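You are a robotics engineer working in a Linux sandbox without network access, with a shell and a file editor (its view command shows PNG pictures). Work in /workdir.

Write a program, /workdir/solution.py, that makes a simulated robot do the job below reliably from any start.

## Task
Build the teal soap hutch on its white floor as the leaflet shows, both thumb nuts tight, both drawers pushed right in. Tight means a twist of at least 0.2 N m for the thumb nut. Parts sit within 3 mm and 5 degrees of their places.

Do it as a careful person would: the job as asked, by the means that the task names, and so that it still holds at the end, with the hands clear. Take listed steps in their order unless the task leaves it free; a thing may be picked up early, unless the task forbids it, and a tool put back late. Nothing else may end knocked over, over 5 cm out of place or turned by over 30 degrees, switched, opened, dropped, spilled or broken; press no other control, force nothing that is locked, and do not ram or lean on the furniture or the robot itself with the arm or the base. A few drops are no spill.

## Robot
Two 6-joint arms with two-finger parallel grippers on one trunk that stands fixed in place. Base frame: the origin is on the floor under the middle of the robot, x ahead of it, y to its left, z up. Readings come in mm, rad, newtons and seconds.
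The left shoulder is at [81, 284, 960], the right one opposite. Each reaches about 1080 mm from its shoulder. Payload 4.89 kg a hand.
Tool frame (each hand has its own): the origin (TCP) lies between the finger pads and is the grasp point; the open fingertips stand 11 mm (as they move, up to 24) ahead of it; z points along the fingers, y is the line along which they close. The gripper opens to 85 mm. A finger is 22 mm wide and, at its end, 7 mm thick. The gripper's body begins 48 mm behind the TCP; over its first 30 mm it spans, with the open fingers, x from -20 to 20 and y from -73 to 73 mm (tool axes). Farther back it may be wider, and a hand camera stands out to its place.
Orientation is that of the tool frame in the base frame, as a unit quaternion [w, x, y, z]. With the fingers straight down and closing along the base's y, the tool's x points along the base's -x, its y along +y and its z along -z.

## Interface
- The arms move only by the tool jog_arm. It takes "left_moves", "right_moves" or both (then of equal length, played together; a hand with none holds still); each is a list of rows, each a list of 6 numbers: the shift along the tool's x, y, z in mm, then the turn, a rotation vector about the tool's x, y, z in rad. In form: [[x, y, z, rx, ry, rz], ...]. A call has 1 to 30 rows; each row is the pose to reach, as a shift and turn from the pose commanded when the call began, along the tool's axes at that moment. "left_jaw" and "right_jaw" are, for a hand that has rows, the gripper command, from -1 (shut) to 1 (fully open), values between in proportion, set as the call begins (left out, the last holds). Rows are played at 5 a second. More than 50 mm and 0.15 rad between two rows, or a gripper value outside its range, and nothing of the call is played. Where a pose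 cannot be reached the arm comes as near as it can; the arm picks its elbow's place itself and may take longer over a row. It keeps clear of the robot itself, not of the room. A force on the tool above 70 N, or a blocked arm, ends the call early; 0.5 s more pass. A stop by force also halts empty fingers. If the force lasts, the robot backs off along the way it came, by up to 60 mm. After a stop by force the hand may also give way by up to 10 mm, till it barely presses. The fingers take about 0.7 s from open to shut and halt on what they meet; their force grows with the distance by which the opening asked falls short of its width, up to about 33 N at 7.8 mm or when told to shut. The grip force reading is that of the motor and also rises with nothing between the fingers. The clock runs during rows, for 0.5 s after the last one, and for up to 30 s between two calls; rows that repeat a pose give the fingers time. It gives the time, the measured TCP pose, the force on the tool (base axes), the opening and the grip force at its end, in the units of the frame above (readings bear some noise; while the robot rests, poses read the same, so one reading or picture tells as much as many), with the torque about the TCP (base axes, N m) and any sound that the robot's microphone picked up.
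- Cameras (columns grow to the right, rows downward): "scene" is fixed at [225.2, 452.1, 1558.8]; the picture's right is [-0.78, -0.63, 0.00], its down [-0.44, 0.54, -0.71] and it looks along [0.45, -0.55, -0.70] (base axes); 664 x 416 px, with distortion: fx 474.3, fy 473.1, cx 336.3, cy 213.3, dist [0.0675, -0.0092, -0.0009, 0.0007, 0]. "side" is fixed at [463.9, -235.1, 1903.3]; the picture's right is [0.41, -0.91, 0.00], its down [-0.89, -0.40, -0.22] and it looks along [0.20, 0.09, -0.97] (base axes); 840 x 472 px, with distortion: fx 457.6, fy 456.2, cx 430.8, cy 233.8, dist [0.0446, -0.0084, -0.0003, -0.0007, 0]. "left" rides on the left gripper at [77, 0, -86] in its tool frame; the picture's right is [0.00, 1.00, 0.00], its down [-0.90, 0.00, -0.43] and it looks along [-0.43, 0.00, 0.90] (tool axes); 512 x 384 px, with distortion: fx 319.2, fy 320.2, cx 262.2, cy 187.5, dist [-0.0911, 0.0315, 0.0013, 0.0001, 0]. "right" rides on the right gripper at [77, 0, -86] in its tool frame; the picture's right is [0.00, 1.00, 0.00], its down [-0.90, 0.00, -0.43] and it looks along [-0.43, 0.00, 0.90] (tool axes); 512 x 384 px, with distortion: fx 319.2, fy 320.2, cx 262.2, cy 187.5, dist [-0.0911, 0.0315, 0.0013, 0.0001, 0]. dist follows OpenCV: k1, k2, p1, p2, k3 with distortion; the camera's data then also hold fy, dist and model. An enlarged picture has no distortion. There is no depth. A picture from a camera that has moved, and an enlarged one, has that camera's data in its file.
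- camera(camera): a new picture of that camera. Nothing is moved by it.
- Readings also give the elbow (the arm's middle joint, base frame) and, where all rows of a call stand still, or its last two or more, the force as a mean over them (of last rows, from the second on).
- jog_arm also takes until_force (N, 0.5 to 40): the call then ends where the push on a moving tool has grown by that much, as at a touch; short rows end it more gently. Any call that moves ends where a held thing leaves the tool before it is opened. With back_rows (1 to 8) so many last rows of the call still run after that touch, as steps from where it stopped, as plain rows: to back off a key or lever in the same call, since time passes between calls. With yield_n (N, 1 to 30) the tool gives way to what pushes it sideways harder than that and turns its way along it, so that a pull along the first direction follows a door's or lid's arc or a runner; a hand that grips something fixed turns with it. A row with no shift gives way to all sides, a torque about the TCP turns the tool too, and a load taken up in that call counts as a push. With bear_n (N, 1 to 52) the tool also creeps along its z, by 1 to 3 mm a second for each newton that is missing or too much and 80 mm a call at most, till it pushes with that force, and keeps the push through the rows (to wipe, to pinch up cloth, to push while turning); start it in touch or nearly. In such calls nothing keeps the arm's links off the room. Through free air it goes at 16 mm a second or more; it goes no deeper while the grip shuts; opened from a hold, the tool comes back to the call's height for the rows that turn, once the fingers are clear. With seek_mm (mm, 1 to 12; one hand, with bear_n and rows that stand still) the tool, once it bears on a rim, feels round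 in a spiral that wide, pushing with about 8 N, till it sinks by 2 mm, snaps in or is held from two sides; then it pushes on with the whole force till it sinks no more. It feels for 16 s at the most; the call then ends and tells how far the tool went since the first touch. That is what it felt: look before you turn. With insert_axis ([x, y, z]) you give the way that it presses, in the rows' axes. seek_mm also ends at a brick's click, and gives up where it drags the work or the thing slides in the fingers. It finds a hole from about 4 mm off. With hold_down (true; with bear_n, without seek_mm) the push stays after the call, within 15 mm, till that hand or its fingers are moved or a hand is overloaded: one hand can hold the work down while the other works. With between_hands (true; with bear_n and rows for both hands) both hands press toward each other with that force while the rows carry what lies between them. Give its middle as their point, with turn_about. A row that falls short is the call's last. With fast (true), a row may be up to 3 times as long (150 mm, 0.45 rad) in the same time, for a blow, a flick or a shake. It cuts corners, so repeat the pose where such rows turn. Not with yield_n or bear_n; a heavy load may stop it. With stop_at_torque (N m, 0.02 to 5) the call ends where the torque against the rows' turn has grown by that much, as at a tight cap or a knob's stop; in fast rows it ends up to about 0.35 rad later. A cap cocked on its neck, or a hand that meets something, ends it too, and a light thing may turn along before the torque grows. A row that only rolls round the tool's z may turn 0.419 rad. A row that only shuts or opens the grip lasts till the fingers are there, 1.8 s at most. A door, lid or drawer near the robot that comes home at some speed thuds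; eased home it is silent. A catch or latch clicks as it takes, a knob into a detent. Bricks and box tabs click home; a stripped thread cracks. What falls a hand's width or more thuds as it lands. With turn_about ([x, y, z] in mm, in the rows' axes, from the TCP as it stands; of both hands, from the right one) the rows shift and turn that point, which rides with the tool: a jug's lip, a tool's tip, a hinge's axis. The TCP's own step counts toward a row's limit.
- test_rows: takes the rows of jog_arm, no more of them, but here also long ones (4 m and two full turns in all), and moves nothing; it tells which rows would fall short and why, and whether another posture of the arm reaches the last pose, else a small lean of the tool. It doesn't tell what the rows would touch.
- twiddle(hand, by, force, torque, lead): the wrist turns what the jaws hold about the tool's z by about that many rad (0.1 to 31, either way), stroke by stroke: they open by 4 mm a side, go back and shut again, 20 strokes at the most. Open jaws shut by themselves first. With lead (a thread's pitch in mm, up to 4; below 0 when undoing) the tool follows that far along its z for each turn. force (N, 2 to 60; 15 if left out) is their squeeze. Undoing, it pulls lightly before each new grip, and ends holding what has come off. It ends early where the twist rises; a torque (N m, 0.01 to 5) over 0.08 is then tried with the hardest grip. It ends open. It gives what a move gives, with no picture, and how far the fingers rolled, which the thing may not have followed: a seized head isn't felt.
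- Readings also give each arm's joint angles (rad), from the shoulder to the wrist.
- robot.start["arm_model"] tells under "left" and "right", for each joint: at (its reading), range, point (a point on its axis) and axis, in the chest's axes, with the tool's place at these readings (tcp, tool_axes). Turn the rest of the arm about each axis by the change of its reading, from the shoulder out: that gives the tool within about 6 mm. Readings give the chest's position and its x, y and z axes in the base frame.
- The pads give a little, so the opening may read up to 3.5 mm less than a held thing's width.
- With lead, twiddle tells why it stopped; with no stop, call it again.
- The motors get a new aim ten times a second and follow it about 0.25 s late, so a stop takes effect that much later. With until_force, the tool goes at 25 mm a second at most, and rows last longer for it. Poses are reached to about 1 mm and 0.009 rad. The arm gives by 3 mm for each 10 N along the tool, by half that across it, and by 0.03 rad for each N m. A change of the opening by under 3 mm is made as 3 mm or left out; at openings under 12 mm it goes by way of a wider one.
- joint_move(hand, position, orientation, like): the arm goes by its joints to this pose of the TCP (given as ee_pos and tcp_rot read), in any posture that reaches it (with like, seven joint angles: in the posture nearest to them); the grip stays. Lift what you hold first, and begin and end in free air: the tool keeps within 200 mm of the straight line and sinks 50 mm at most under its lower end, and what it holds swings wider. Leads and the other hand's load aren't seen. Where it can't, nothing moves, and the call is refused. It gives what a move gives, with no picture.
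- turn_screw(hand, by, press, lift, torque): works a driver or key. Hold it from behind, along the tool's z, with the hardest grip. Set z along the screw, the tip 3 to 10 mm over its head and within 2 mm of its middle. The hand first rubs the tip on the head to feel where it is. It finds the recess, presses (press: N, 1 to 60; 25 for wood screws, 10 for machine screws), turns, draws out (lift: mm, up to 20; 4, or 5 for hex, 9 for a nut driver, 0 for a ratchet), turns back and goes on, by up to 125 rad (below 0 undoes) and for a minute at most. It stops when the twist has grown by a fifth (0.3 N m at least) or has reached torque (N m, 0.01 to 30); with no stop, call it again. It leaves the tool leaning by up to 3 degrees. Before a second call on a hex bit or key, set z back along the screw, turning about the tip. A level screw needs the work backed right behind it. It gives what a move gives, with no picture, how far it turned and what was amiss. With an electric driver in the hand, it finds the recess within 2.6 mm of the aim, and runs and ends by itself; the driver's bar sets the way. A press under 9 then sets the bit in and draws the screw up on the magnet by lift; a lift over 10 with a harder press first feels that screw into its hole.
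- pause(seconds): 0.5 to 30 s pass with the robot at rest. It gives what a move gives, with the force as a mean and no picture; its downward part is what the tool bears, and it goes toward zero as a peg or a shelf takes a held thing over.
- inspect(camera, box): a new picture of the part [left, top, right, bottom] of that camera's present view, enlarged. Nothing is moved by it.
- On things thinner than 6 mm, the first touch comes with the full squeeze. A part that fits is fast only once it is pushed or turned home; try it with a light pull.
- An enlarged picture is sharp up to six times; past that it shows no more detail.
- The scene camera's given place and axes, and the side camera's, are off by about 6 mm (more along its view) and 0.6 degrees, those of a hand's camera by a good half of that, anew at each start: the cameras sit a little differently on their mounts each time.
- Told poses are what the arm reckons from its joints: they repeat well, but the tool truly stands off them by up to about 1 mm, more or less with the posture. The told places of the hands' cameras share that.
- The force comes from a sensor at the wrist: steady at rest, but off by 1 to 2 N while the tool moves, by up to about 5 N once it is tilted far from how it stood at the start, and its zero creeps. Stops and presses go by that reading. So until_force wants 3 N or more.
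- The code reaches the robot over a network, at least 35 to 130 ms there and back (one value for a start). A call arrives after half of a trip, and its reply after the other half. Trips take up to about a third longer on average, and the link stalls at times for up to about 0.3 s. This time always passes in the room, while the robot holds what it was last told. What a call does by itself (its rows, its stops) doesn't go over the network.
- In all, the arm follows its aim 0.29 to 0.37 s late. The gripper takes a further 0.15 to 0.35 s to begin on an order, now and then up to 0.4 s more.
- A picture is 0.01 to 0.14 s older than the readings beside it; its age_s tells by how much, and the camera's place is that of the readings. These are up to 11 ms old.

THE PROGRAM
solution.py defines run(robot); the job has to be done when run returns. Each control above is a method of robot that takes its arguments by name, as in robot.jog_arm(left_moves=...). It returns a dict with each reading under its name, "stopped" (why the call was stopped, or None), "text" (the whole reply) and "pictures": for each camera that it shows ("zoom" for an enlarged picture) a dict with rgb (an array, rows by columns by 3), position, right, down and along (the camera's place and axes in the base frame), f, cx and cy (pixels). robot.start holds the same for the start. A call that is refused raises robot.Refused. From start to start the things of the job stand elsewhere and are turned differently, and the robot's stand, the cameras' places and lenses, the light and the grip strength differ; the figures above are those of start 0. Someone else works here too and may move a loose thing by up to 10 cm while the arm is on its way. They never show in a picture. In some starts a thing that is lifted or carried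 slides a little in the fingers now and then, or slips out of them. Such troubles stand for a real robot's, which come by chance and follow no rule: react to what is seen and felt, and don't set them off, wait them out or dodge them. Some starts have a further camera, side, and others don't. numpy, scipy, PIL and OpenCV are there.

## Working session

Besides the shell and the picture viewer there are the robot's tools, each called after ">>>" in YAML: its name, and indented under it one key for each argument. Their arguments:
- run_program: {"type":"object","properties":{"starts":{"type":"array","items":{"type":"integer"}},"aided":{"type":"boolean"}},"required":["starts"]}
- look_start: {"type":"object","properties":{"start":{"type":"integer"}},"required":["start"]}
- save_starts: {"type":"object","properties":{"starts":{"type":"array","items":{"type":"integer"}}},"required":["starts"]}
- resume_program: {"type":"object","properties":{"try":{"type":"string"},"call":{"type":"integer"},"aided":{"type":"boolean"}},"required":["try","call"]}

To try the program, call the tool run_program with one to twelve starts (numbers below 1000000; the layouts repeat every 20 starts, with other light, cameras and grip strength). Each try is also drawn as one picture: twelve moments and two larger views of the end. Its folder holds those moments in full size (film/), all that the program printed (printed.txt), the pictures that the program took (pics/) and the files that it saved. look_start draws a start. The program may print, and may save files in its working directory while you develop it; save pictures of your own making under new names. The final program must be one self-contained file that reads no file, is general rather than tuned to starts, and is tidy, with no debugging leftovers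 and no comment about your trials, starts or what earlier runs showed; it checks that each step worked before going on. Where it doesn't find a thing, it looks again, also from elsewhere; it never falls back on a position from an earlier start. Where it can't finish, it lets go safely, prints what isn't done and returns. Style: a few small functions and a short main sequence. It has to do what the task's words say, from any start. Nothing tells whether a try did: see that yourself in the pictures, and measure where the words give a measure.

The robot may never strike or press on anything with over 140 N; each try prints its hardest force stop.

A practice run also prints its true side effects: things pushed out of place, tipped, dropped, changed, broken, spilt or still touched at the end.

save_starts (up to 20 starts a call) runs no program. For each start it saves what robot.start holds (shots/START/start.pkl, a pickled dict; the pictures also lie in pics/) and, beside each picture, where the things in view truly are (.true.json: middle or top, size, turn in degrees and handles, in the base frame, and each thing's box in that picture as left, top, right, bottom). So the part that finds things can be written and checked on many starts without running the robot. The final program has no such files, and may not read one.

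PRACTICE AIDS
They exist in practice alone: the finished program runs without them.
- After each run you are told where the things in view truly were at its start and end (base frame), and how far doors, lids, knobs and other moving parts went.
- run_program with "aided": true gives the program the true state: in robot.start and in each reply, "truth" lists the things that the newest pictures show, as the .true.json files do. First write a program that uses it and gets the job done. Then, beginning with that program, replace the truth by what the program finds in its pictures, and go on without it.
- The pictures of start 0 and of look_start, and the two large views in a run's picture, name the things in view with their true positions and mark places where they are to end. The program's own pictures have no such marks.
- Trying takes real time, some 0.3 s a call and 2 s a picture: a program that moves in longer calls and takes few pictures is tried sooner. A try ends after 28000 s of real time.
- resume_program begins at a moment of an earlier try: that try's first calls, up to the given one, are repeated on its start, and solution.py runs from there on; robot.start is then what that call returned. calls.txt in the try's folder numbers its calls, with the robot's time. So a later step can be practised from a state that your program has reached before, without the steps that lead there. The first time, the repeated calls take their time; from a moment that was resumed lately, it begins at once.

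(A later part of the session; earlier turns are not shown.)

```bash
cd /workdir; cat src/f_build.py
```

```text
# ---------------------------------------------------------------- taking a part

def glance(cell, arm, part):
    """Measures with one picture where the part lies; tells whether it is still there."""
    spread = np.sqrt(np.square([[2, 2, 0.3], [0.005, 0.005, 0.02]]) @ part.pose[:3, :3] ** 2).ravel()
    score, pose = likeness([arm.snap(part.points(), part.detail)], part, cell.others(part), spread, wobble=(0.1, 0.0003))
    if score > STILL_THERE:
        part.pose = pose
    return score > STILL_THERE


def grasp(arm, grip):
    """Shuts the fingers; tells whether the part is between them."""
    arm.jaws(0)
    return abs(arm.opening - grip.width + 1) < 3.5


def take(cell, plan, part):
    arm, grip = plan.arm, plan.take @ plan.grip.pose
    arm.other.park()
    arm.travel(part.pose @ grip @ shift(z=-STAND_OFF), wider(plan.grip))
    if not glance(cell, arm, part):
        raise Trouble(f"the {part.name} is not where it was")
    arm.slide(part.pose @ grip @ shift(z=-48))
    arm.slide(part.pose @ grip, 5, until_force=8)
    if not grasp(arm, plan.grip):
        arm.jaws(wider(plan.grip))
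        raise Trouble(f"the fingers missed the {part.name}")
    part.pose = part.pose @ plan.take
    arm.load, arm.grip = part, inv(part.pose) @ arm.pose
    for pose in [move @ arm.aim for move in way_out(part)]:
        arm.slide(pose, 10)


# ---------------------------------------------------------------- putting a part in

SNUG = np.array([1.5, 1.5, 1.5, 0.006, 0.006, 0.006])
NUDGES = [(0, 0), (0, 0), (0, 1), (0, -1), (1, 0), (-1, 0)]
PITCH = 1.0
TIGHT = 0.2  # N m


def observe(plan, part, along):
    """Takes the other hand's camera to the front or the side of the goal, whichever looks more nearly along a line."""
    arm, way = plan.arm, plan.way
    sight = max((X, -arm.other.side * Y), key=lambda sight: abs(sight @ along))
    arm.other.watch(surroundings(part, [part.pose, plan.goal.pose]), sight - 0.6 * Z,
                    keep_off=[pose @ arm.grip for pose in way.held + way.after])


def measure(cell, plan, part, guesses, thorough=False):
    """Measures the part against the things that take it; tells whether it was seen.

    Guesses are poses with their spreads, the likeliest first. Both cameras take a picture;
    to be thorough the free one takes another from a right angle.
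    """
    points, free = surroundings(part, [pose for pose, _ in guesses]), plan.arm.other
    pictures = [plan.arm.snap(points, part.detail), free.snap(points, part.detail)]
    if thorough:
        observe(plan, part, pictures[1].pose[:3, 0])
        pictures.append(free.snap(points, part.detail))
    fit(pictures, cell.things, {}, cell.hutch, wobble=(2, 0.003))
    mates, options = [thing for thing in cell.hutch if thing.name in plan.goal.mates], []
    for pose, spread in guesses:
        score, pose = likeness(pictures, part.at(pose), cell.others(part), spread, mates, wobble=(0.7, 0.001))
        options.append((score - 0.05 * bool(options), pose))
        if options[0][0] > 0.85:
            break
    score, part.pose = max(options, key=lambda option: option[0])
    return score > STILL_THERE


def measure_grip(cell, plan, thorough=False):
    """Finds how the load sits in the fingers: as before, or slid along the pads. Gives by how much that changed."""
    arm, part = plan.arm, plan.arm.load
    across, before = np.abs(arm.grip[:3, 1]), part.pose
    slid = np.r_[5 - 3.5 * across, 0.005 + 0.06 * across]
    measure(cell, plan, part, [(before, SNUG), *((shift(z=-fall) @ before, slid) for fall in (3, 15))], thorough)
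    arm.grip = inv(part.pose) @ arm.pose
    return offset(part, before)


def line_up(cell, plan):
    """Holds the load right at the start of its way in; gives that way."""
    arm = plan.arm
    measure_grip(cell, plan)
    point = placed(arm.grip @ inv(plan.grip.pose), plan.grip.point)
    way = best_way(cell, arm, arm.load, plan.grip._replace(pose=arm.grip, point=point), plan.goal, [plan.way.turn])
    for _ in range(3):
        arm.slide(way.held[0] @ arm.grip, 8)
        if measure_grip(cell, plan, thorough=True) < 3:
            break
    return way


def follow(arm, poses, finish):
    """Leads the load gently through the poses and finishes there; tells whether that worked, and backs out if not."""
    back = []
    for pose in poses:
        back.insert(0, arm.aim)
        stride = np.clip(apart(arm.load.pose, pose)[0] / 10, 1.2, 5)
        if arm.slide(pose @ arm.grip, stride, until_force=7) and offset(arm.load, pose) > 2.5:
            break
    else:
        if finish():
            return True
    for pose in back:
        arm.slide(pose, 8)
    return False


def put_in(cell, plan, part):
    arm = plan.arm
    arm.travel(READY @ plan.way.held[0] @ arm.grip)
    observe(plan, part, arm.pose[:3, 1])
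    for nudge in NUDGES:
        way = line_up(cell, plan)
        if follow(arm, [shift(*nudge) @ pose for pose in way.held], lambda: way.finish(cell, plan, way)):
            return
        arm.slide(READY @ arm.aim, 8)
    raise Trouble(f"the {part.name} does not go in")


# ---------------------------------------------------------------- the last touch for each kind of part

def release(plan, depth=14):
    """Lowers the load till it rests on something, and opens the fingers."""
    plan.arm.slide(shift(z=-depth) @ plan.arm.aim, 1.2, until_force=4)
    plan.arm.load = None
    plan.arm.jaws(wider(plan.grip))


def draw_back(arm):
    arm.slide(arm.aim @ shift(z=-40), 5, until_force=5)


def check(cell, plan, part):
    """Draws the hand back and measures where the part has ended, once more if that seems off its goal."""
    draw_back(plan.arm)
    for thorough in (False, True):
        seen = measure(cell, plan, part, [(plan.goal.pose, SNUG), (part.pose, 4 * SNUG)], thorough)
        if seen and offset(part, plan.goal.pose) < SEATED:
            break
    if not seen:
        raise Trouble(f"the {part.name} is not where it was put")
    return True


def set_down(cell, plan, way):
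    part = plan.arm.load
    release(plan)
    return check(cell, plan, part)


def feet_in(cell, plan):
    """Tells whether both corners of the leaning panel are seen in the grooves."""
    measure_grip(cell, plan)
    heights = placed(inv(plan.goal.pose) @ plan.arm.load.pose, plan.arm.load.corners)[:, 2]
    print("  feet", heights.reshape(2, 2, 2).min((0, 2)) - CHEEK_HEIGHT)
    return heights.reshape(2, 2, 2).min((0, 2)).max() < CHEEK_HEIGHT - 1.6


def lower_in(cell, plan, way):
    return feet_in(cell, plan) and follow(plan.arm, way.after, lambda: set_down(cell, plan, way))


def reach_under(cell, arm, part):
    """Leads the open fingers under the panel, if they get there; gives the poses that let it down and draw them out."""
    poses = [part.home.pose @ shift(x, 0, z) @ fingers_down(0, tilt) @ shift(11, 0, -fingertip(WIDE))
             for x, z, tilt in ((-190, 150, 70), (11, 144, 70), (11, 90, 55), (10, 20, 40), (-20, 24, 40))]
    if strain(arm, poses, poses, WIDE, cell.obstacles(part)) == np.inf or not arm.route(poses[0]):
        return []
    arm.travel(poses[0], WIDE)
    return poses[:1] if arm.slide(poses[1], 12) else poses[2:]


def stand_up(cell, plan, way):
    """Pushes the leaning panel upright, so that it slides down its grooves, on the other hand's fingers if they reach."""
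    arm, part, home = plan.arm, plan.arm.load, plan.goal.pose
    if not feet_in(cell, plan):
        return False
    way_down = reach_under(cell, arm.other, part)
    leaning, arm.load = arm.aim, None
    arm.jaws(wider(plan.grip) - 4)
    arm.slide(way.after[0] @ arm.grip, 4, opening=LOOSE)
    arm.slide(way.after[1] @ arm.grip, 3, until_force=5)
    for pose in way_down:
        arm.other.slide(pose, 5, until_force=10)
    part.pose = home
    observe(plan, part, X)
    measure(cell, plan, part, [(home, SNUG), (home @ shift(z=CHEEK_HEIGHT), 4 * SNUG)])
    if offset(part, home) < 50:
        return check(cell, plan, part)
    arm.slide(leaning, 3, until_force=5)
    if not grasp(arm, plan.grip):
        raise Trouble("the back panel is stuck in its grooves")
    arm.load, part.pose = part, arm.pose @ inv(arm.grip)
    return False


def felt_twist(arm, centre):
    """The twist that the wrist feels about the upright line through the centre."""
    lever = (arm.pose[:3, 3] - centre) / 1000
    return arm.read("ft_torque")[2] + np.cross(lever, arm.read("ft_force"))[2]


def wind(plan, stroke):
    """Turns the gripped nut by one stroke and lets go. Where a twist ends the stroke, the hand creeps on
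    till that is ample or the fingers slip. Gives the twist that the nut then took."""
    arm, centre, twists = plan.arm, plan.goal.pose[:3, 3], []
    ample = felt_twist(arm, centre) + 2.3 * TIGHT
    if arm.play(stroke, stop_at_torque=1.25 * TIGHT):
        while len(twists) < 7 and max(twists, default=-np.inf) < ample:
            arm.play([turn_at(centre, Z, -2.5) @ arm.aim] * 3)
            twists.append(felt_twist(arm, centre))
    arm.jaws(wider(plan.grip))
    print("  twist", twists and round(np.mean(sorted(twists)[-2:]) - felt_twist(arm, centre), 2))
    return np.mean(sorted(twists)[-2:]) - felt_twist(arm, centre) if twists else 0.0


def screw_on(cell, plan, way):
    """Turns the nut down stroke by stroke, slowly once it nears the roof, till it is tight.
    The more strokes in a row say so, the less margin is kept for the sensor's noise."""
    arm, part = plan.arm, plan.arm.load
    arm.slide(shift(z=-6) @ arm.aim, 1, until_force=4)
    measure_grip(cell, plan)
    height = part.pose[2, 3] - plan.goal.pose[2, 3]
    if height > 8.2:
        return False
    angles, twists, arm.load = np.linspace(0, apart(way.after[0], way.after[-1])[1], 31), [0.0], None
    stroke, lift = [way.after[0] @ turn(Z, -angle) @ arm.grip for angle in angles], shift(z=height - 1)
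    while height > -7 and len(twists) < 90:
        if not grasp(arm, plan.grip):
            arm.jaws(wider(plan.grip))
            raise (Trouble if len(twists) < 4 else Failure)("the fingers missed the thumb nut")
        twists.append(wind(plan, [lift @ pose for pose in (stroke[2::2] if height > 1.5 else stroke[1:])]))
        if any(min(twists[-count:]) > TIGHT * (1 + count ** -2) for count in (1, 2, 3)):
            part.pose = plan.goal.pose
            draw_back(arm)
            return True
        here = min(range(len(stroke)), key=lambda k: apart(stroke[k], arm.aim)[1])
        height, lift = height - PITCH * angles[here] / 360, SAME
        arm.play([*stroke[here:0:-2], stroke[0]])
        arm.sync()
    raise Failure("the thumb nut does not get tight")


def push_home(cell, plan, way):
    """Lets the drawer go, half way in, and eases it home with the fingertips, one on each side of its knob."""
    arm, part, options = plan.arm, plan.arm.load, []
    release(plan)
    draw_back(arm)
    for grip in pinches([(-80, 0, 24)], 0, 26, range(30, 71, 10)):
        near = [shift(-18) @ part.pose @ grip.pose, shift(-8) @ plan.goal.pose @ grip.pose]
        options.append((strain(arm, near, near, wider(grip), cell.obstacles(part)) + 99 * (near[0][0, 2] < 0), near, grip))
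    _, near, grip = min(options, key=lambda option: option[0])
    arm.travel(near[0] @ shift(z=-20), wider(grip))
    arm.slide(near[0], 10)
    arm.slide(near[1], 3, until_force=8)
    part.pose = plan.goal.pose
    for _ in range(3):
        touched = arm.slide(shift(16) @ arm.aim, 0.6, until_force=4)
        gap = part.distance(gripper(round(arm.opening)).at(arm.pose).points()).min()
        print("  gap", gap)
        if touched and gap < 1.5:
            draw_back(arm)
            return True
    raise Failure("the drawer does not go right in")


# ---------------------------------------------------------------- the job

def handle(cell, part, next_plan):
    """Moves the part by one plan after another, starting afresh from wherever a mishap leaves it."""
    plan = origin = None
    for _ in range(8):
        plan = way_back(cell, plan, part, origin) if plan and plan.arm.load else next_plan(cell, part)
        if plan is None:
            return
        try:
            if not plan.arm.load:
                origin = part.pose @ plan.take
                take(cell, plan, part)
            put_in(cell, plan, part)
        except Trouble as trouble:
            print(f"Trying again: {trouble}.")
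            if not plan.arm.load:
                draw_back(plan.arm)
                search(cell, part, origin)
    raise Failure(f"the {part.name} does not get to its place")


def stand_clear(arm):
    """Sets down what the hand may still hold, and takes the arm out of the way."""
    with contextlib.suppress(Failure):
        if arm.load:
            part, arm.load = arm.load, None
            arm.slide(shift(z=BENCH - 5 - part.points()[:, 2].min()) @ arm.aim, 3, until_force=4)
            arm.jaws(min(arm.opening + 14, WIDE))
            draw_back(arm)
        arm.park()


def run(robot):
    cell = Cell(robot)
    parts = [*map(dowel, HOLES), cheek("right cheek", -1), cheek("left cheek", 1), panel(), shelf(), rod(), roof(),
             nut(-1), nut(1), drawer(1), drawer(-1)]
    try:
        find_all(cell, parts)
        handle(cell, parts[9], functools.partial(way_aside, built=parts[:9]))
        for part in parts:
            handle(cell, part, way_home)
            part.pose = part.home.pose
            cell.hutch.append(part)
    except Failure as failure:
        print(f"Stopped: {failure}. Not done:", ", ".join(part.name for part in parts if part not in cell.hutch))
    for arm in cell.arms:
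        stand_clear(arm)
```

```bash
cd /workdir; cat src/d_plan.py
```

```text
# ---------------------------------------------------------------- choosing a hand and a grip

STAND_OFF = 70.0
SEATED = 4.0  # how far off its place a seated part may seem to be, at its worst point
READY = shift(-15, 0, 28)  # leaves room for a part that has slid down in the fingers
Plan = collections.namedtuple("Plan", "cost arm grip take goal way")


def wider(grip):
    return min(grip.width + 14, WIDE)


def offset(part, pose):
    """How far the part lies from a pose, at its worst point."""
    return min(np.linalg.norm(part.points() - part.at(pose @ alike).points(), axis=1).max() for alike in part.alike)


def strain(arm, poses, near, opening, things):
    """What it costs to go through poses at the edge of the reach, and through near close to things."""
    spare = np.array([arm.spare(pose) for pose in poses])
    if spare.min() < 4:
        return np.inf
    gaps = np.concatenate([arm.gaps(pose, opening, things) for pose in near])
    return np.exp(2 - spare / 14).sum() + np.exp(0.5 - gaps / 4).sum() if gaps.min() > 0.5 else np.inf


def way_out(part):
    """The moves that lift a part clear; a tall one that has fallen is first stood up on its foot."""
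    up = part.pose[:3, 2]
    angle = np.degrees(np.arccos(min(up[2], 1))) * part.tall
    turns = [turn_at(part.pose[:3, 3], unit(np.cross(up, Z)), angle * k) for k in np.linspace(0, 1, round(angle / 10) + 1)]
    return turns[1:] + [shift(z=45 if part.tall else 30) @ turns[-1]]


def best_take(cell, arm, part, grip):
    """The least strain of taking the part, and the turn that leaves it alike to do it with."""
    options = []
    for alike in part.alike:
        pose = part.pose @ alike @ grip.pose
        near = [pose, pose @ shift(z=-30), pose @ shift(z=-STAND_OFF)]
        lifted = [move @ pose for move in way_out(part.at(part.pose @ alike))]
        options.append((strain(arm, near + lifted, near + lifted[:-1], wider(grip), cell.obstacles()), alike))
    return min(options, key=lambda option: option[0])


def best_way(cell, arm, part, grip, goal, turns):
    """The easiest way to the goal, in the base frame, for a part in this grip and turned by one of the turns."""
    options = []
    for alike, way in itertools.product(turns, goal.ways(grip)):
        held, after = ([goal.pose @ pose @ alike for pose in poses] for poses in (way.held, way.after))
        near = [pose @ grip.pose for pose in held + after]
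        near.append(near[-1] @ shift(z=-40))
        cost = way.cost + strain(arm, near + [READY @ near[0]], near, wider(grip), cell.obstacles(part))
        options.append(Way(cost, held, way.finish, after, alike))
    return min(options, key=lambda way: way.cost)


def choose(cell, part, goal, most=np.inf):
    """The easiest plan to take a part from where it lies to the goal, or None."""
    best = Plan(most, None, None, None, None, None)
    for grip, arm in itertools.product(sorted(part.grips, key=lambda grip: grip.cost), cell.arms):
        cost, take = best_take(cell, arm, part, grip) if grip.cost < best.cost else (np.inf, None)
        if grip.cost + cost < best.cost:
            way = best_way(cell, arm, part, grip, goal, [alike for alike in part.alike if alike[2, 2] > 0])
            best = min(best, Plan(grip.cost + cost + way.cost, arm, grip, take, goal, way), key=lambda plan: plan.cost)
    return best if best.arm else None


@contextlib.contextmanager
def imagined(poses):
    """Thinks of things as lying elsewhere for a while."""
    real = {thing: thing.pose for thing in poses}
    for thing, pose in poses.items():
        thing.pose = pose
    yield
    for thing, pose in real.items():
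        thing.pose = pose


def spots(cell, part, rest):
    """Free places on the bench for a part to rest, those near it and square to the hutch first."""
    options = []
    for x, y, angle in itertools.product(range(-300, 201, 10), range(-300, 301, 10), (0, 15, -15, 45, -45, 90, -90, 180)):
        pose = shift(part.pose[0, 3] + x, part.pose[1, 3] + y, BENCH) @ turn(Z, angle) @ rest
        points = part.at(pose).points()
        if (cell.span[0] < points[:, :2]).all() and (points[:, :2] < cell.span[1]).all():
            options.append((np.hypot(x + 35, y) + (abs(angle) + apart(part.pose, pose)[1]) / 2, len(options), pose, points))
    margin = 7 if part.size > 50 else 35
    for _, _, pose, points in sorted(options):
        if all(thing.distance(points).min() > margin for thing in cell.obstacles(part)):
            yield Goal(pose, (), from_above(15))


def detour(cell, part, built=()):
    """A plan to lay the part at a place from which it can be built in, once these others are, or else righted."""
    for rest in part.rests:
        for spot in itertools.islice(spots(cell, part, rest), 40):
            with imagined({part: spot.pose, **{other: other.home.pose for other in built}}):
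                onward = choose(cell, part, part.home, 40)
            plan = (onward or rest[2, 2] > part.pose[2, 2] + 0.5) and choose(cell, part, spot, RARE + 14)
            if plan:
                return plan
    raise Failure(f"no hand gets at the {part.name}")


def way_home(cell, part):
    """The next plan that gets the part nearer to its place, or None once it is there."""
    if offset(part, part.home.pose) < SEATED:
        return None
    return choose(cell, part, part.home) or detour(cell, part)


def way_aside(cell, part, built):
    """A plan to move a part that these others would bar the way to, once they are built in, or else None."""
    with imagined({other: other.home.pose for other in built}):
        free = choose(cell, part, part.home, 40)
    return None if free else detour(cell, part, built)


def way_back(cell, plan, part, origin):
    """A plan to put a held part back where it was taken from."""
    goal = Goal(origin, (), from_above(45 if part.tall else 25))
    return plan._replace(goal=goal, way=best_way(cell, plan.arm, part, plan.grip._replace(pose=plan.arm.grip), goal, [SAME]))
```

```bash
cd /workdir; cat src/a2_parts.py
```

```text
# ---------------------------------------------------------------- the parts

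HOLES = [(x, y) for y in (-135, 135) for x in (40, -55)]
PEGS = (-54, -18, 18, 54)
FLOOR_TOP, CHEEK_HEIGHT, DOWEL_DEPTH = 18.0, 165.0, 13.0
LOOSE = 38.0  # the opening at which the back panel can swing upright between leaning fingers


def floor_shape():
    jig = [unmarked(box("wood", (x * i, 103 * i), (y * j, 168 * j), (0, 11)))
           for i in (-1, 1) for j in (-1, 1) for x, y in ((48, 150.5), (85.5, 111))]
    return [box("white", (-84.9, 85), both(300), (0, 18)), box("teal", (-85, -84.9), both(300), (0, 17.9)),
            box("wood", (-75, 65), both(8), (18, 29.5)), *(peg("dark", hole, 10.3, 2, 18, 18.05) for hole in HOLES), *jig]


def dowel_shape():
    return [turned("wood", (0, 0), (5.3, 8, 8, 5.3), (0, 2.5, 32.5, 35))]


def strip_shape():
    return [box("wood", both(30), both(160), (-5, 12.5)), *(peg("dark", (0, y), 10.3, 2, 12.5, 12.55) for y in PEGS),
            *(peg("white", (0, y), 7, 2, 12.5, 12.55) for y in (-72, 72))]


def comb_shape():
    bars = [(x - 9, x + 9) for x in (-24.5, 60.5)]
    return [*(box("wood", xs, ys, (-5, 34.5)) for xs in bars for ys in ((-22, -8), (8, 62), (78, 132), (139, 156.5))),
            *(unmarked(box("wood", xs, (-21.9, 156.4), (-5, -0.1))) for xs in bars)]


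def rests_shape():
    return [*(box("wood", (6 * i, 22 * i), (90.5 * j, 108.5 * j), (-29, 3.5)) for i in (-1, 1) for j in (-1, 1)),
            *(unmarked(box("wood", both(43), (90.6 * j, 108.4 * j), (-29, -5))) for j in (-1, 1))]


def cheek_shape(inward):
    low = [(-85, 0), (85, 0), (85, 100), (-54, 100), (-54, 86.7), (-66, 86.7), (-66, 100), *arc((-73, 88), 12, 90, 180, 5)]
    high = [(85, 100), (85, 165), *arc((22, 145), 20, 90, 180, 6), *arc((-33, 135), 35, 0, -90, 8)]
    return [prism("teal", low, 1, *both(15)), prism("teal", high, 1, *both(15)), peg("steel", (35, 0), 5.7, 2, 165, 190),
            box("wood", (-74, 66), (7.5 * inward, 15.5 * inward), (52, 60)),
            box("wood", (70.5, 77.2), (1.5 * inward, 7.52 * inward), (1, 165.02))]


def shelf_shape():
    return [box("white", (-68, 77), both(253), (0, 8.6)), box("white", (-77, -68), both(253), (0, 19.4)),
            box("white", (-40, 77), both(9), (8.6, 41.4))]


def rod_shape():
    return [peg("steel", (0, 0), 9.5, 1, *both(289)), *(peg("steel", (0, 0), 15, 1, s * 144.5, s * 154) for s in (-1, 1))]


def roof_shape():
    return [box("teal", both(75), both(300), (0, 15)), box("teal", (28.5, 37.5), both(220), (15, 43)),
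            *(peg("dark", (-12.5, y), 7.5, 2, 15, 15.05) for y in (-135, 135))]


def nut_shape():
    return [peg("brass", (0, 0), 18.3, 2, 0, 4.8), turned("brass", (0, 0), (27, 27, 22.5), (4.8, 15.7, 16.8))]


def drawer_shape():
    return [box("teal", (-77, -68), both(121), (0, 49.3)), box("white", (71, 77), both(109), (0, 45)),
            *(box("white", (-68, 77), (s * 54.5, s * 60.5), (0, 45)) for s in (-1, 1)),
            box("white", (-68, 71), both(109), (0, 4)),
            peg("white", (0, 27), 9, 0, -88.5, -77), peg("white", (0, 27), 17, 0, -94, -88.5)]


def fingertip(opening):
    """How far the fingertips stand ahead of the TCP."""
    return np.sqrt(57 ** 2 - (opening / 2 - 5) ** 2) - 32.6


def hand_shape(opening):
    gap, tip = opening / 2, fingertip(opening)
    finger = [(gap, tip), (gap + 7.5, tip), (gap + 7.5, tip - 8), (gap + 14, tip - 8), (gap + 14, tip - 42), (gap, tip - 42)]
    links = [(gap, tip - 43), (gap + 14, tip - 36), (gap + 32, tip - 42), (62 + 0.12 * opening, -62 - 0.3 * opening),
             (45, -100), (0, -100), (0, -47), (0.7 * gap, -47)]
    return [*(prism("dark", np.array(part) * [side, 1], 0, *both(width))
              for part, width in ((finger, 22), (links, 36)) for side in (-1, 1)),
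            box("dark", (58, 95), both(28), (-116, -80)), box("dark", (-54, -30), both(28), (-116, -80)),
            prism("dark", arc((0, 0), 39, 0, 315, 8), 2, -200, -100)]


# A grip is the tool's pose, seen from the part. A goal is a place for a part, with the names of the things
# that take it there and a function that gives the ways in for a grip. A way holds the part's poses, seen
# from the goal, up to where a function takes over to finish, and those that the hand then goes on to.
Grip = collections.namedtuple("Grip", "cost pose width point")
Goal = collections.namedtuple("Goal", "pose mates ways")
Way = collections.namedtuple("Way", "cost held finish after turn", defaults=[(), SAME])
CHEEKS = ("right cheek", "left cheek")
RARE = 8.0  # the cost of a grip that is only meant for a fallen part


def pinches(points, yaw, width, tilts, cost=0.0, short=0.0):
    """Grips whose fingertips cross one of the points, the first being the best, or end so far short of it.

    At yaw 0 they close along y.
    """
    return [Grip(cost + 0.3 * k + (tilt / 40) ** 2,
                 shift(*point) @ turn(Z, yaw + flip) @ shift(-short * np.sign(tilt)) @ fingers_down(0, tilt)
                 @ shift(-np.clip(0.3 * tilt, -11, 11), 0, -fingertip(width)), width, np.array(point, float))
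            for k, point in enumerate(points) for flip in (0, 180) for tilt in tilts]


def regripped(pose, grips):
    """The same grips on a part that is turned by pose."""
    return [grip._replace(pose=inv(pose) @ grip.pose) for grip in grips]


def spins(axis, step, span=360):
    return [turn(axis, angle) for angle in range(0, span, step)]


def flat(height=0.0, step=5, span=360):
    """The ways in which a thing may stand on the bench."""
    return [shift(z=BENCH + height) @ spin for spin in spins(Z, step, span)]


def spun(rest, step, span):
    return [spin @ rest for spin in spins(Z, step, span)]


class Part(Thing):
    """A thing to build in; lies are the ways in which it is laid out, and home is its goal."""

    alike = [SAME]  # the turns that leave it looking the same
    rests = [SAME]  # the ways in which it can be put on the bench
    falls = []  # the ways in which it may lie once it has fallen, if they are few
    detail = 1.0  # less if its edges are soft
    sinks = 0.0  # how deep it may stand in a hole

    def __init__(self, name, solids, lies, grips, home, **traits):
        super().__init__(name, solids)
        self.lies, self.grips, self.home = lies, grips, home
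        self.size, self.tall = np.ptp(self.dots, axis=0).max(), self.corners[:, 2].max() > 100
        vars(self).update(traits)


def from_above(height, end=0.0):
    return lambda grip: [Way(0, [shift(z=z) for z in (height, height - 12, end)], set_down)]


def shelf_ways(grip):
    """Rolled, the shelf is narrower and can't catch the edge of a cheek; it is levelled between them."""
    level = [shift(-30, 0, 4), shift(z=4), SAME]
    return [Way(0, [shift(x, 0, 32) @ turn_at(4.3 * Z, X, roll) for x in (-165, -147, -30)] + level, set_down)
            for roll in (-13, 13)]


def drawer_ways(grip):
    return [Way(0, [*(shift(x, 0, 3) for x in (-163, -135, -60)), shift(-60)], push_home)]


def panel_ways(grip):
    """The panel is set into the mouths of its grooves leaning, and drawn against their front walls.
    An arm that is too short to hold it upright then pushes it upright with loosened fingers."""
    def leaning(lean):
        return [shift(x, 0, CHEEK_HEIGHT + z) @ turn_at(-3 * X, Y, -lean) for x, z in ((2, 8), (2, -2), (-1, -3.5))]

    def pushed(lean):
        tilts = turn(Y, -lean), turn_at(grip.point, Y, -lean - 15)
        return [shift(z=CHEEK_HEIGHT - 3) @ tilt @ shift((LOOSE - grip.width) / 2) for tilt in tilts]

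    return [Way(0, leaning(9), lower_in, [shift(z=z) for z in (CHEEK_HEIGHT - 5, CHEEK_HEIGHT - 20, 80, 0)]),
            *(Way(7 + lean / 3, leaning(lean), stand_up, pushed(lean)) for lean in range(9, 28, 3))]


def roof_ways(grip):
    """The holes have play enough for the roof to lean a little."""
    return [Way(lean / 2, [shift(z=z) @ turn_at((-37.5, 0, 0), Y, -lean) for z in (31, 19, 0)], set_down) for lean in (0, 2, 4)]


def rod_ways(grip):
    return [Way(roll / 40, [shift(z=z) @ turn(Y, -roll) for z in (22, 11)], set_down) for roll in (0, 15, 30, 45)]


def nut_ways(grip):
    """The hand screws the nut down in strokes, the longer the better."""
    return [Way(120 / half, [shift(z=z) @ turn(Z, half) for z in (16, 6.5)], screw_on,
                [turn(Z, half * k) for k in (1, 0.5, 0, -0.5, -1)]) for half in (30, 45, 60)]


def either_way_up(turns, height):
    return [*turns, *(spin @ turn_at(height / 2 * Z, X, 180) for spin in turns)]


def dowel(hole):
    """One that has fallen over is taken at a slant, or first pulled into the open by its ends."""
    lying = shift(z=4) @ turn(Y, 90) @ shift(z=-17.5)
    grips = (pinches([(0, 0, 17)], 0, 8, range(-40, 41, 10))[:9] + pinches([(0, 0, 12)], 0, 8, (45, -45), RARE, 12.3)
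             + regripped(lying, pinches([(0, 0, 0.8)], 90, 35, (0,), RARE) + pinches([(0, 0, 0.8)], 90, 35, (-38, 38), RARE, 2)))
    return Part("dowel", dowel_shape(), flat(5, span=1), grips,
                Goal(shift(*hole, FLOOR_TOP - DOWEL_DEPTH), ["floor"], from_above(DOWEL_DEPTH + 6, 3)),
                alike=either_way_up(spins(Z, 15), 35), rests=[lying], falls=[SAME, *spun(lying, 15, 180), *spun(turn(Y, 20), 60, 360)], sinks=DOWEL_DEPTH)


def cheek(name, side):
    """One that has fallen flat is taken by its stud."""
    grips = (pinches([(14, 0, 126), (-15, 0, 74), (-32, 0, 68)], 0, 15, range(-60, 61, 10))
             + pinches([(35, 0, 167)], 90, 5.7, (45, -45), RARE, 10.2))
    return Part(name, cheek_shape(-side), flat(5), grips,
                Goal(shift(0, 135 * side, FLOOR_TOP), ["floor", "dowel"], from_above(35 - DOWEL_DEPTH + 6)))


def panel():
    grips = [grip for y in range(-60, 61, 20)
             for grip in pinches([(0, y, 126), (0, y, 136)], 90, 6, range(-70, 71, 10), (y / 30) ** 2)]
    return Part("back panel", [box("white", both(6), both(265), (0, 162.5))], flat(5, span=180), grips,
                Goal(shift(73.8, 0, FLOOR_TOP), CHEEKS, panel_ways), alike=either_way_up(spins(Z, 180), 162.5), rests=[])


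def shelf():
    return Part("shelf", shelf_shape(), flat(), pinches([(x, 0, 13) for x in (0, 15, -15, 30, -25)], 0, 9, range(-30, 31, 10)),
                Goal(shift(-7, 0, FLOOR_TOP + 60), CHEEKS, shelf_ways))


def rod():
    grips = [grip for y in (0, -30, 30) for z, cost in ((-9, 0), (-5.3, RARE))
             for grip in pinches([(0, y, z)], 90, 9.5, range(-40, 41, 10), cost + abs(y) / 30)]
    return Part("rod", rod_shape(), flat(29, 3, 180), grips, Goal(shift(-60, 0, FLOOR_TOP + 91.5), CHEEKS, rod_ways),
                alike=spins(Z, 180), rests=[shift(z=7.5)], falls=spun(shift(z=7.5), 3, 180))


def roof():
    grips = [grip for y in range(-90, 91, 30) for point, width, cost in (((33, y, 19), 9, 0), ((0, y, 3.5), 75, 1))
             for grip in pinches([point], 90, width, range(-50, 51, 10), cost + (y / 40) ** 2)]
    return Part("roof", roof_shape(), flat(step=4), grips,
                Goal(shift(47.5, 0, FLOOR_TOP + CHEEK_HEIGHT), CHEEKS, roof_ways))


def nut(side):
    """One that has fallen over is righted by a quarter turn at a time."""
    edgeways, over = shift(z=13.5) @ turn(Y, 90) @ shift(z=-10), turn_at(8.4 * Z, X, 180)
    slanted = pinches([(0, 0, 2.5)], 0, 27, (45, -45), RARE, 3.5)
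    return Part("thumb nut", nut_shape(), flat(span=1),
                pinches([(0, 0, 4)], 0, 27, range(-40, 41, 10))[:9] + slanted + regripped(over, slanted),
                Goal(shift(35, 135 * side, FLOOR_TOP + CHEEK_HEIGHT + 15), CHEEKS, nut_ways),
                alike=spins(Z, 15), rests=[SAME, edgeways], falls=[SAME, over, *spun(edgeways, 30, 360)], detail=0.45)


def drawer(side):
    return Part("drawer", drawer_shape(), flat(), pinches([(-72.5, y, 24) for y in (25, -25)], 90, 9, range(-30, 31, 10)),
                Goal(shift(-6.2, 65.75 * side, FLOOR_TOP), ["floor", *CHEEKS], drawer_ways))
```

```bash
cd /workdir; cat src/c_arm.py
```

```text
# ---------------------------------------------------------------- the arms

UPPER_ARM, FOREARM, WRIST_OFFSET, WRIST_LINK, WRIST_TO_TCP = 425, 392, 134, 100, 242
WIDE = 85.0


@functools.lru_cache
def gripper(opening):
    return Thing("gripper", hand_shape(opening))


class Arm:
    """One arm with its gripper and camera.

    Its posture is told by six numbers: the bearing, radius and height of the wrist, seen from
    the shoulder, and the pitch, lean and roll of the tool.
    """

    def __init__(self, cell, name, side):
        self.cell, self.name, self.side = cell, name, side
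        self.shoulder = shift(*cell.reading["chest position"]) @ shift(60, 420 * side)
        self.lens = Picture(cell.reading["pictures"][name], SAME)
        self.camera, self.mount = inv(self.pose) @ self.lens.pose, SAME
        self.aim, self.load, self.grip = self.pose, None, None
        self.rest = shift(430, 470 * side, BENCH + 420) @ fingers_down(0, 10)

    def read(self, what):
        return np.array(self.cell.reading[f"{self.name}_{what}"], float)

    @property
    def pose(self):
        pose = shift(*self.read("ee_pos"))
        pose[:3, :3] = Rotation.from_quat(np.roll(self.read("tcp_rot"), -1)).as_matrix()
        return pose

    @property
    def opening(self):
        return float(self.read("opening").clip(0, WIDE))

    @property
    def other(self):
        return next(arm for arm in self.cell.arms if arm is not self)

    def posture(self, pose):
        x, y, z = placed(inv(self.shoulder) @ pose, -WRIST_TO_TCP * Z)
        radius = np.sqrt(max(x * x + y * y - WRIST_OFFSET ** 2, 1))
        bearing = np.degrees(np.arctan2(y, x) + self.side * np.arctan2(WRIST_OFFSET, radius))
        axes = turn(Z, -bearing) @ pose @ turn(Y, 180)
        angles = np.arctan2(axes[0, 2], axes[2, 2]), np.arcsin(-axes[1, 2].clip(-1, 1)), np.arctan2(axes[1, 0], axes[1, 1])
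        return np.r_[bearing, radius - WRIST_LINK * np.cos(angles[0]), z + WRIST_LINK * np.sin(angles[0]), np.degrees(angles)]

    def chain(self, posture):
        """The tool's pose in a posture, and balls (centre and radius) that fill out the arm."""
        bearing, radius, height, pitch, lean, roll = posture
        plane, across = self.shoulder @ turn(Z, bearing), -self.side * WRIST_OFFSET
        link = plane @ shift(radius, across, height) @ turn(Y, pitch)
        hand = link @ shift(WRIST_LINK) @ turn(X, lean) @ turn(Z, roll) @ turn(Y, 180) @ shift(z=WRIST_TO_TCP)
        span = np.hypot(radius, height)
        rise = np.arctan2(height, radius) + np.arccos(min((span ** 2 + UPPER_ARM ** 2 - FOREARM ** 2) / (2 * span * UPPER_ARM), 1))
        elbow, wrist = UPPER_ARM * np.array([np.cos(rise), 0, np.sin(rise)]), np.array([radius, 0, height])
        centres = np.vstack([placed(plane, np.linspace(0.4 * elbow, elbow, 5) + across * Y), placed(plane, np.linspace(elbow, wrist, 8)),
                             placed(plane, np.linspace(wrist - 0.15 * across * Y, wrist + 0.7 * across * Y, 4)),
                             placed(link, np.outer((-20, 25, 70), X)),
                             placed(hand, np.outer((-265, -220, -175, -130), Z))])
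        return hand, np.c_[centres, np.full(len(centres), 50)]

    def spare(self, pose):
        """About how many mm the arm has to spare in this pose; below 0 it is out of reach."""
        bearing, radius, height, pitch, lean, roll = self.posture(pose)
        return min(UPPER_ARM + FOREARM - np.hypot(radius, height), radius - 220, placed(pose, -WRIST_TO_TCP * Z)[0] - 200,
                   6 * (173.5 - abs(roll)), 6 * (72 - abs(lean)), 6 * (70 - abs(pitch + 20)), 6 * (80 - abs(bearing)))

    def balls(self, pose):
        hand = [(0, 0, -10, 45), (0, 35, -70, 45), (0, -35, -70, 45), (70, 0, -98, 35)]
        return np.vstack([self.chain(self.posture(pose))[1], [(*placed(pose, ball[:3]), ball[3]) for ball in hand]])

    def gaps(self, pose, opening, things, load=None, balls=None):
        """The room that the arm and its load, at this pose, leave to the bench, to things and to balls."""
        dots = [placed(pose, gripper(round(opening)).dots)]
        dots += [load.at(pose @ inv(self.grip)).points()] if load else []
        body = np.vstack([np.insert(np.vstack(dots), 3, 0, axis=1), self.chain(self.posture(pose))[1]])
        low, high = body[:, :3] - body[:, 3:], body[:, :3] + body[:, 3:]
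        gaps = [low[:, 2].min() - BENCH]
        for thing in things:
            corners = placed(thing.pose, thing.corners)
            close = body[((low < corners.max(0) + 50) & (high > corners.min(0) - 50)).all(1)]
            gaps.append((thing.distance(close[:, :3]) - close[:, 3]).min() if len(close) else np.inf)
        if balls is not None:
            gaps.append((cdist(body[:, :3], balls[:, :3]) - body[:, 3:] - balls[:, 3]).min() - 65)
        return np.array(gaps)

    def call(self, control, **options):
        reading = self.cell.reading
        try:
            reading.update(getattr(self.cell.robot, control)(**options))
        except self.cell.robot.Refused as refusal:
            raise Trouble(f"the {self.name} arm refused: {refusal}")
        for arm in self.cell.arms:
            if arm.load and arm.opening < 2:
                part, arm.load, self.aim = arm.load, None, self.pose
                raise Trouble(f"the {part.name} slipped out of the fingers")
            if arm.load:
                arm.load.pose = arm.pose @ inv(arm.grip)
        return reading["stopped"] or ("out of reach" if "out of reach" in reading["text"] else None)

    def play(self, poses, opening=None, **options):
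        """Moves the tool through the poses, one a row; gives why it was stopped, if it was."""
        if opening is not None:
            options[f"{self.name}_jaw"] = float(np.clip(2 * opening / WIDE - 1, -1, 1))
        for k in range(0, len(poses), 30):
            rows = [step_between(self.aim, pose).tolist() for pose in poses[k:k + 30]]
            stopped = self.call("jog_arm", **{f"{self.name}_moves": rows}, **options)
            self.aim = self.pose if stopped or "bear_n" in options else self.aim @ twist(rows[-1])
            if stopped:
                return stopped
        return None

    def slide(self, goal, stride=25.0, **options):
        """Moves the tool in a straight line, by stride a row."""
        step = step_between(self.aim, goal)
        count = int(max(np.linalg.norm(step[:3]), np.linalg.norm(step[3:]) * 300) / stride) + 1
        return self.play([self.aim @ twist(step * k / count) for k in range(1, count + 1)], **options)

    def sync(self):
        """In free air the tool stands near its aim; this keeps the aim as reckoned from drifting."""
        self.aim = self.aim @ twist(0.3 * step_between(self.aim, self.pose))

    def jaws(self, opening):
        self.play([self.aim] * 3, opening)

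    def route(self, goal):
        """Rows that lead to the goal, over and in front of what is in the way, or None."""
        ends = np.array([self.posture(self.aim), self.posture(goal)])
        things, balls = self.cell.obstacles(self.load), self.other.balls(self.other.pose)
        needed = np.minimum(self.gaps(self.aim, self.opening, things, self.load, balls) - 0.5, 2)
        best, least = None, np.inf
        for up, back in sorted(itertools.product((0, 50, 110, 180, 260), (0, 90, 190)), key=sum):
            cost = (up + back) / 300
            if cost >= least:
                break
            vias = ends + [0, -back, up, 0, 0, 0]
            vias[:, 1] = np.minimum(vias[:, 1], np.sqrt(np.maximum((UPPER_ARM + FOREARM - 12) ** 2 - vias[:, 2] ** 2, 0)))
            poses = self.rows_through([ends[0], *vias, ends[1]] if cost else ends)
            for pose in poses[:-1]:
                gaps = self.gaps(pose, self.opening, things, self.load, balls)
                cost += np.exp(1.5 - gaps / (11 if self.load else 7)).sum() if (gaps > needed).all() else np.inf
                if cost >= least:
                    break
            else:
                best, least = poses, cost
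        return best

    def rows_through(self, postures):
        poses = []
        for a, b in zip(postures, postures[1:]):
            marks = [self.chain(posture)[0] for posture in np.linspace(a, b, 9)]
            longest = max(max(np.array(apart(*pair)) / (36, 6.5)) for pair in zip(marks, marks[1:]))
            poses += [self.chain(posture)[0] for posture in np.linspace(a, b, int(8 * longest) + 2)[1:]]
        return poses

    def travel(self, goal, opening=None):
        """Takes the tool through free air to the goal; the other arm makes room if it has to."""
        poses = self.route(goal)
        stopped = self.play(poses + [goal], opening) if poses else "no free way"
        if stopped in ("no free way", "out of reach") and not self.other.load and self.other.park():
            return self.travel(goal, opening)
        if not stopped and apart(self.pose, goal)[0] > 4:
            self.aim = self.pose
            stopped = self.slide(goal, 5)
        if stopped:
            raise Blocked(f"the {self.name} arm did not get there: {stopped}")
        self.sync()

    def park(self):
        """Takes the arm out of the way; tells whether it had to move."""
        if apart(self.pose, self.rest)[0] < 20 or not self.route(self.rest):
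            return False
        self.travel(self.rest, WIDE)
        return True

    def snap(self, points=None, detail=1.0):
        """A picture by this hand's camera, enlarged to show the points; at detail 1, a mm fills about 4 pixels at most."""
        low, high = np.zeros(2), self.lens.size
        if points is not None:
            self.lens.pose = self.pose @ self.camera
            pixels, depth = self.lens.project(points)
            pixels = pixels.clip(0, high)
            half = np.maximum(np.ptp(pixels, axis=0) / 2 + 10, high * np.clip(42 / detail / depth.mean(), 1 / 12, 1))
            middle = (pixels.min(0) + pixels.max(0)) / 2
            low, high = np.maximum(middle - half, 0), np.minimum(middle + half, high)
        reply = self.cell.robot.inspect(camera=self.name, box=[int(v) for v in (*low, *high)])
        picture = Picture(reply["pictures"]["zoom"], self.mount)
        picture.hands = [gripper(round(arm.opening)).at(arm.pose) for arm in self.cell.arms]
        return picture

    def eye_pose(self, target, yaw, pitch, distance):
        """The tool's pose from which the camera sees the target a little off the fingers."""
        sight = self.camera @ turn(X, 5)
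        pose = fingers_down(yaw, pitch - np.degrees(np.arccos(sight[2, 2])))
        return shift(*(target - placed(pose @ sight, distance * Z))) @ pose

    def watch(self, points, way, distance=420.0, keep_off=()):
        """Takes the camera to where it has a free view of the points, from about the given way."""
        target, options = points.mean(0), []
        balls = np.vstack([self.other.balls(pose) for pose in (self.other.pose, *keep_off)])
        for yaw, pitch, far in itertools.product(range(-135, 136, 15), (15, 30, 42, 54, 66), (1, 1.3, 1.7, 2.2)):
            pose = self.eye_pose(target, yaw, pitch, far * distance)
            if self.spare(pose) > 25:
                eye = (pose @ self.camera)[:3, 3]
                rays = np.linspace(points, eye, 20)[2:]
                hidden = (cdist(rays.reshape(-1, 3), balls[:, :3]) < balls[:, 3]).any(1).reshape(len(rays), -1)
                for thing in self.cell.things:
                    hidden |= (thing.distance(rays.reshape(-1, 3)) < 0).reshape(hidden.shape)
                cost = 1 - unit(target - eye) @ unit(way) + 0.3 * far + hidden.any(0).mean()
                options.append((cost + apart(self.pose, pose)[0] / 4000, len(options), pose))
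        for _, _, pose in sorted(options):
            if self.gaps(pose, WIDE, self.cell.obstacles(), balls=balls).min() > 25 and self.route(pose):
                with contextlib.suppress(Blocked):
                    return self.travel(pose, WIDE)
        raise Trouble(f"the {self.name} camera finds no view")


class Cell:
    """The robot, the things that it has seen, and fences round what else it must keep clear of."""

    def __init__(self, robot):
        self.robot, self.reading = robot, dict(robot.start)
        self.arms = [Arm(self, "left", 1), Arm(self, "right", -1)]
        self.floor = Thing("floor", floor_shape())
        self.things, self.hutch, self.fences, self.span = [], [self.floor], [], (AREA_LOW, AREA_LOW + CELL * AREA_CELLS)
        self.unseen = [Thing("unseen", [box("bench", (550, 1200), both(2000), (0, 200))], shift(z=BENCH))]
        self.shots, self.first_shots = {arm: [] for arm in self.arms}, {}

    def others(self, but):
        return [thing for thing in self.things if thing is not but]

    def obstacles(self, but=None):
        return self.others(but) + self.fences + self.unseen
```

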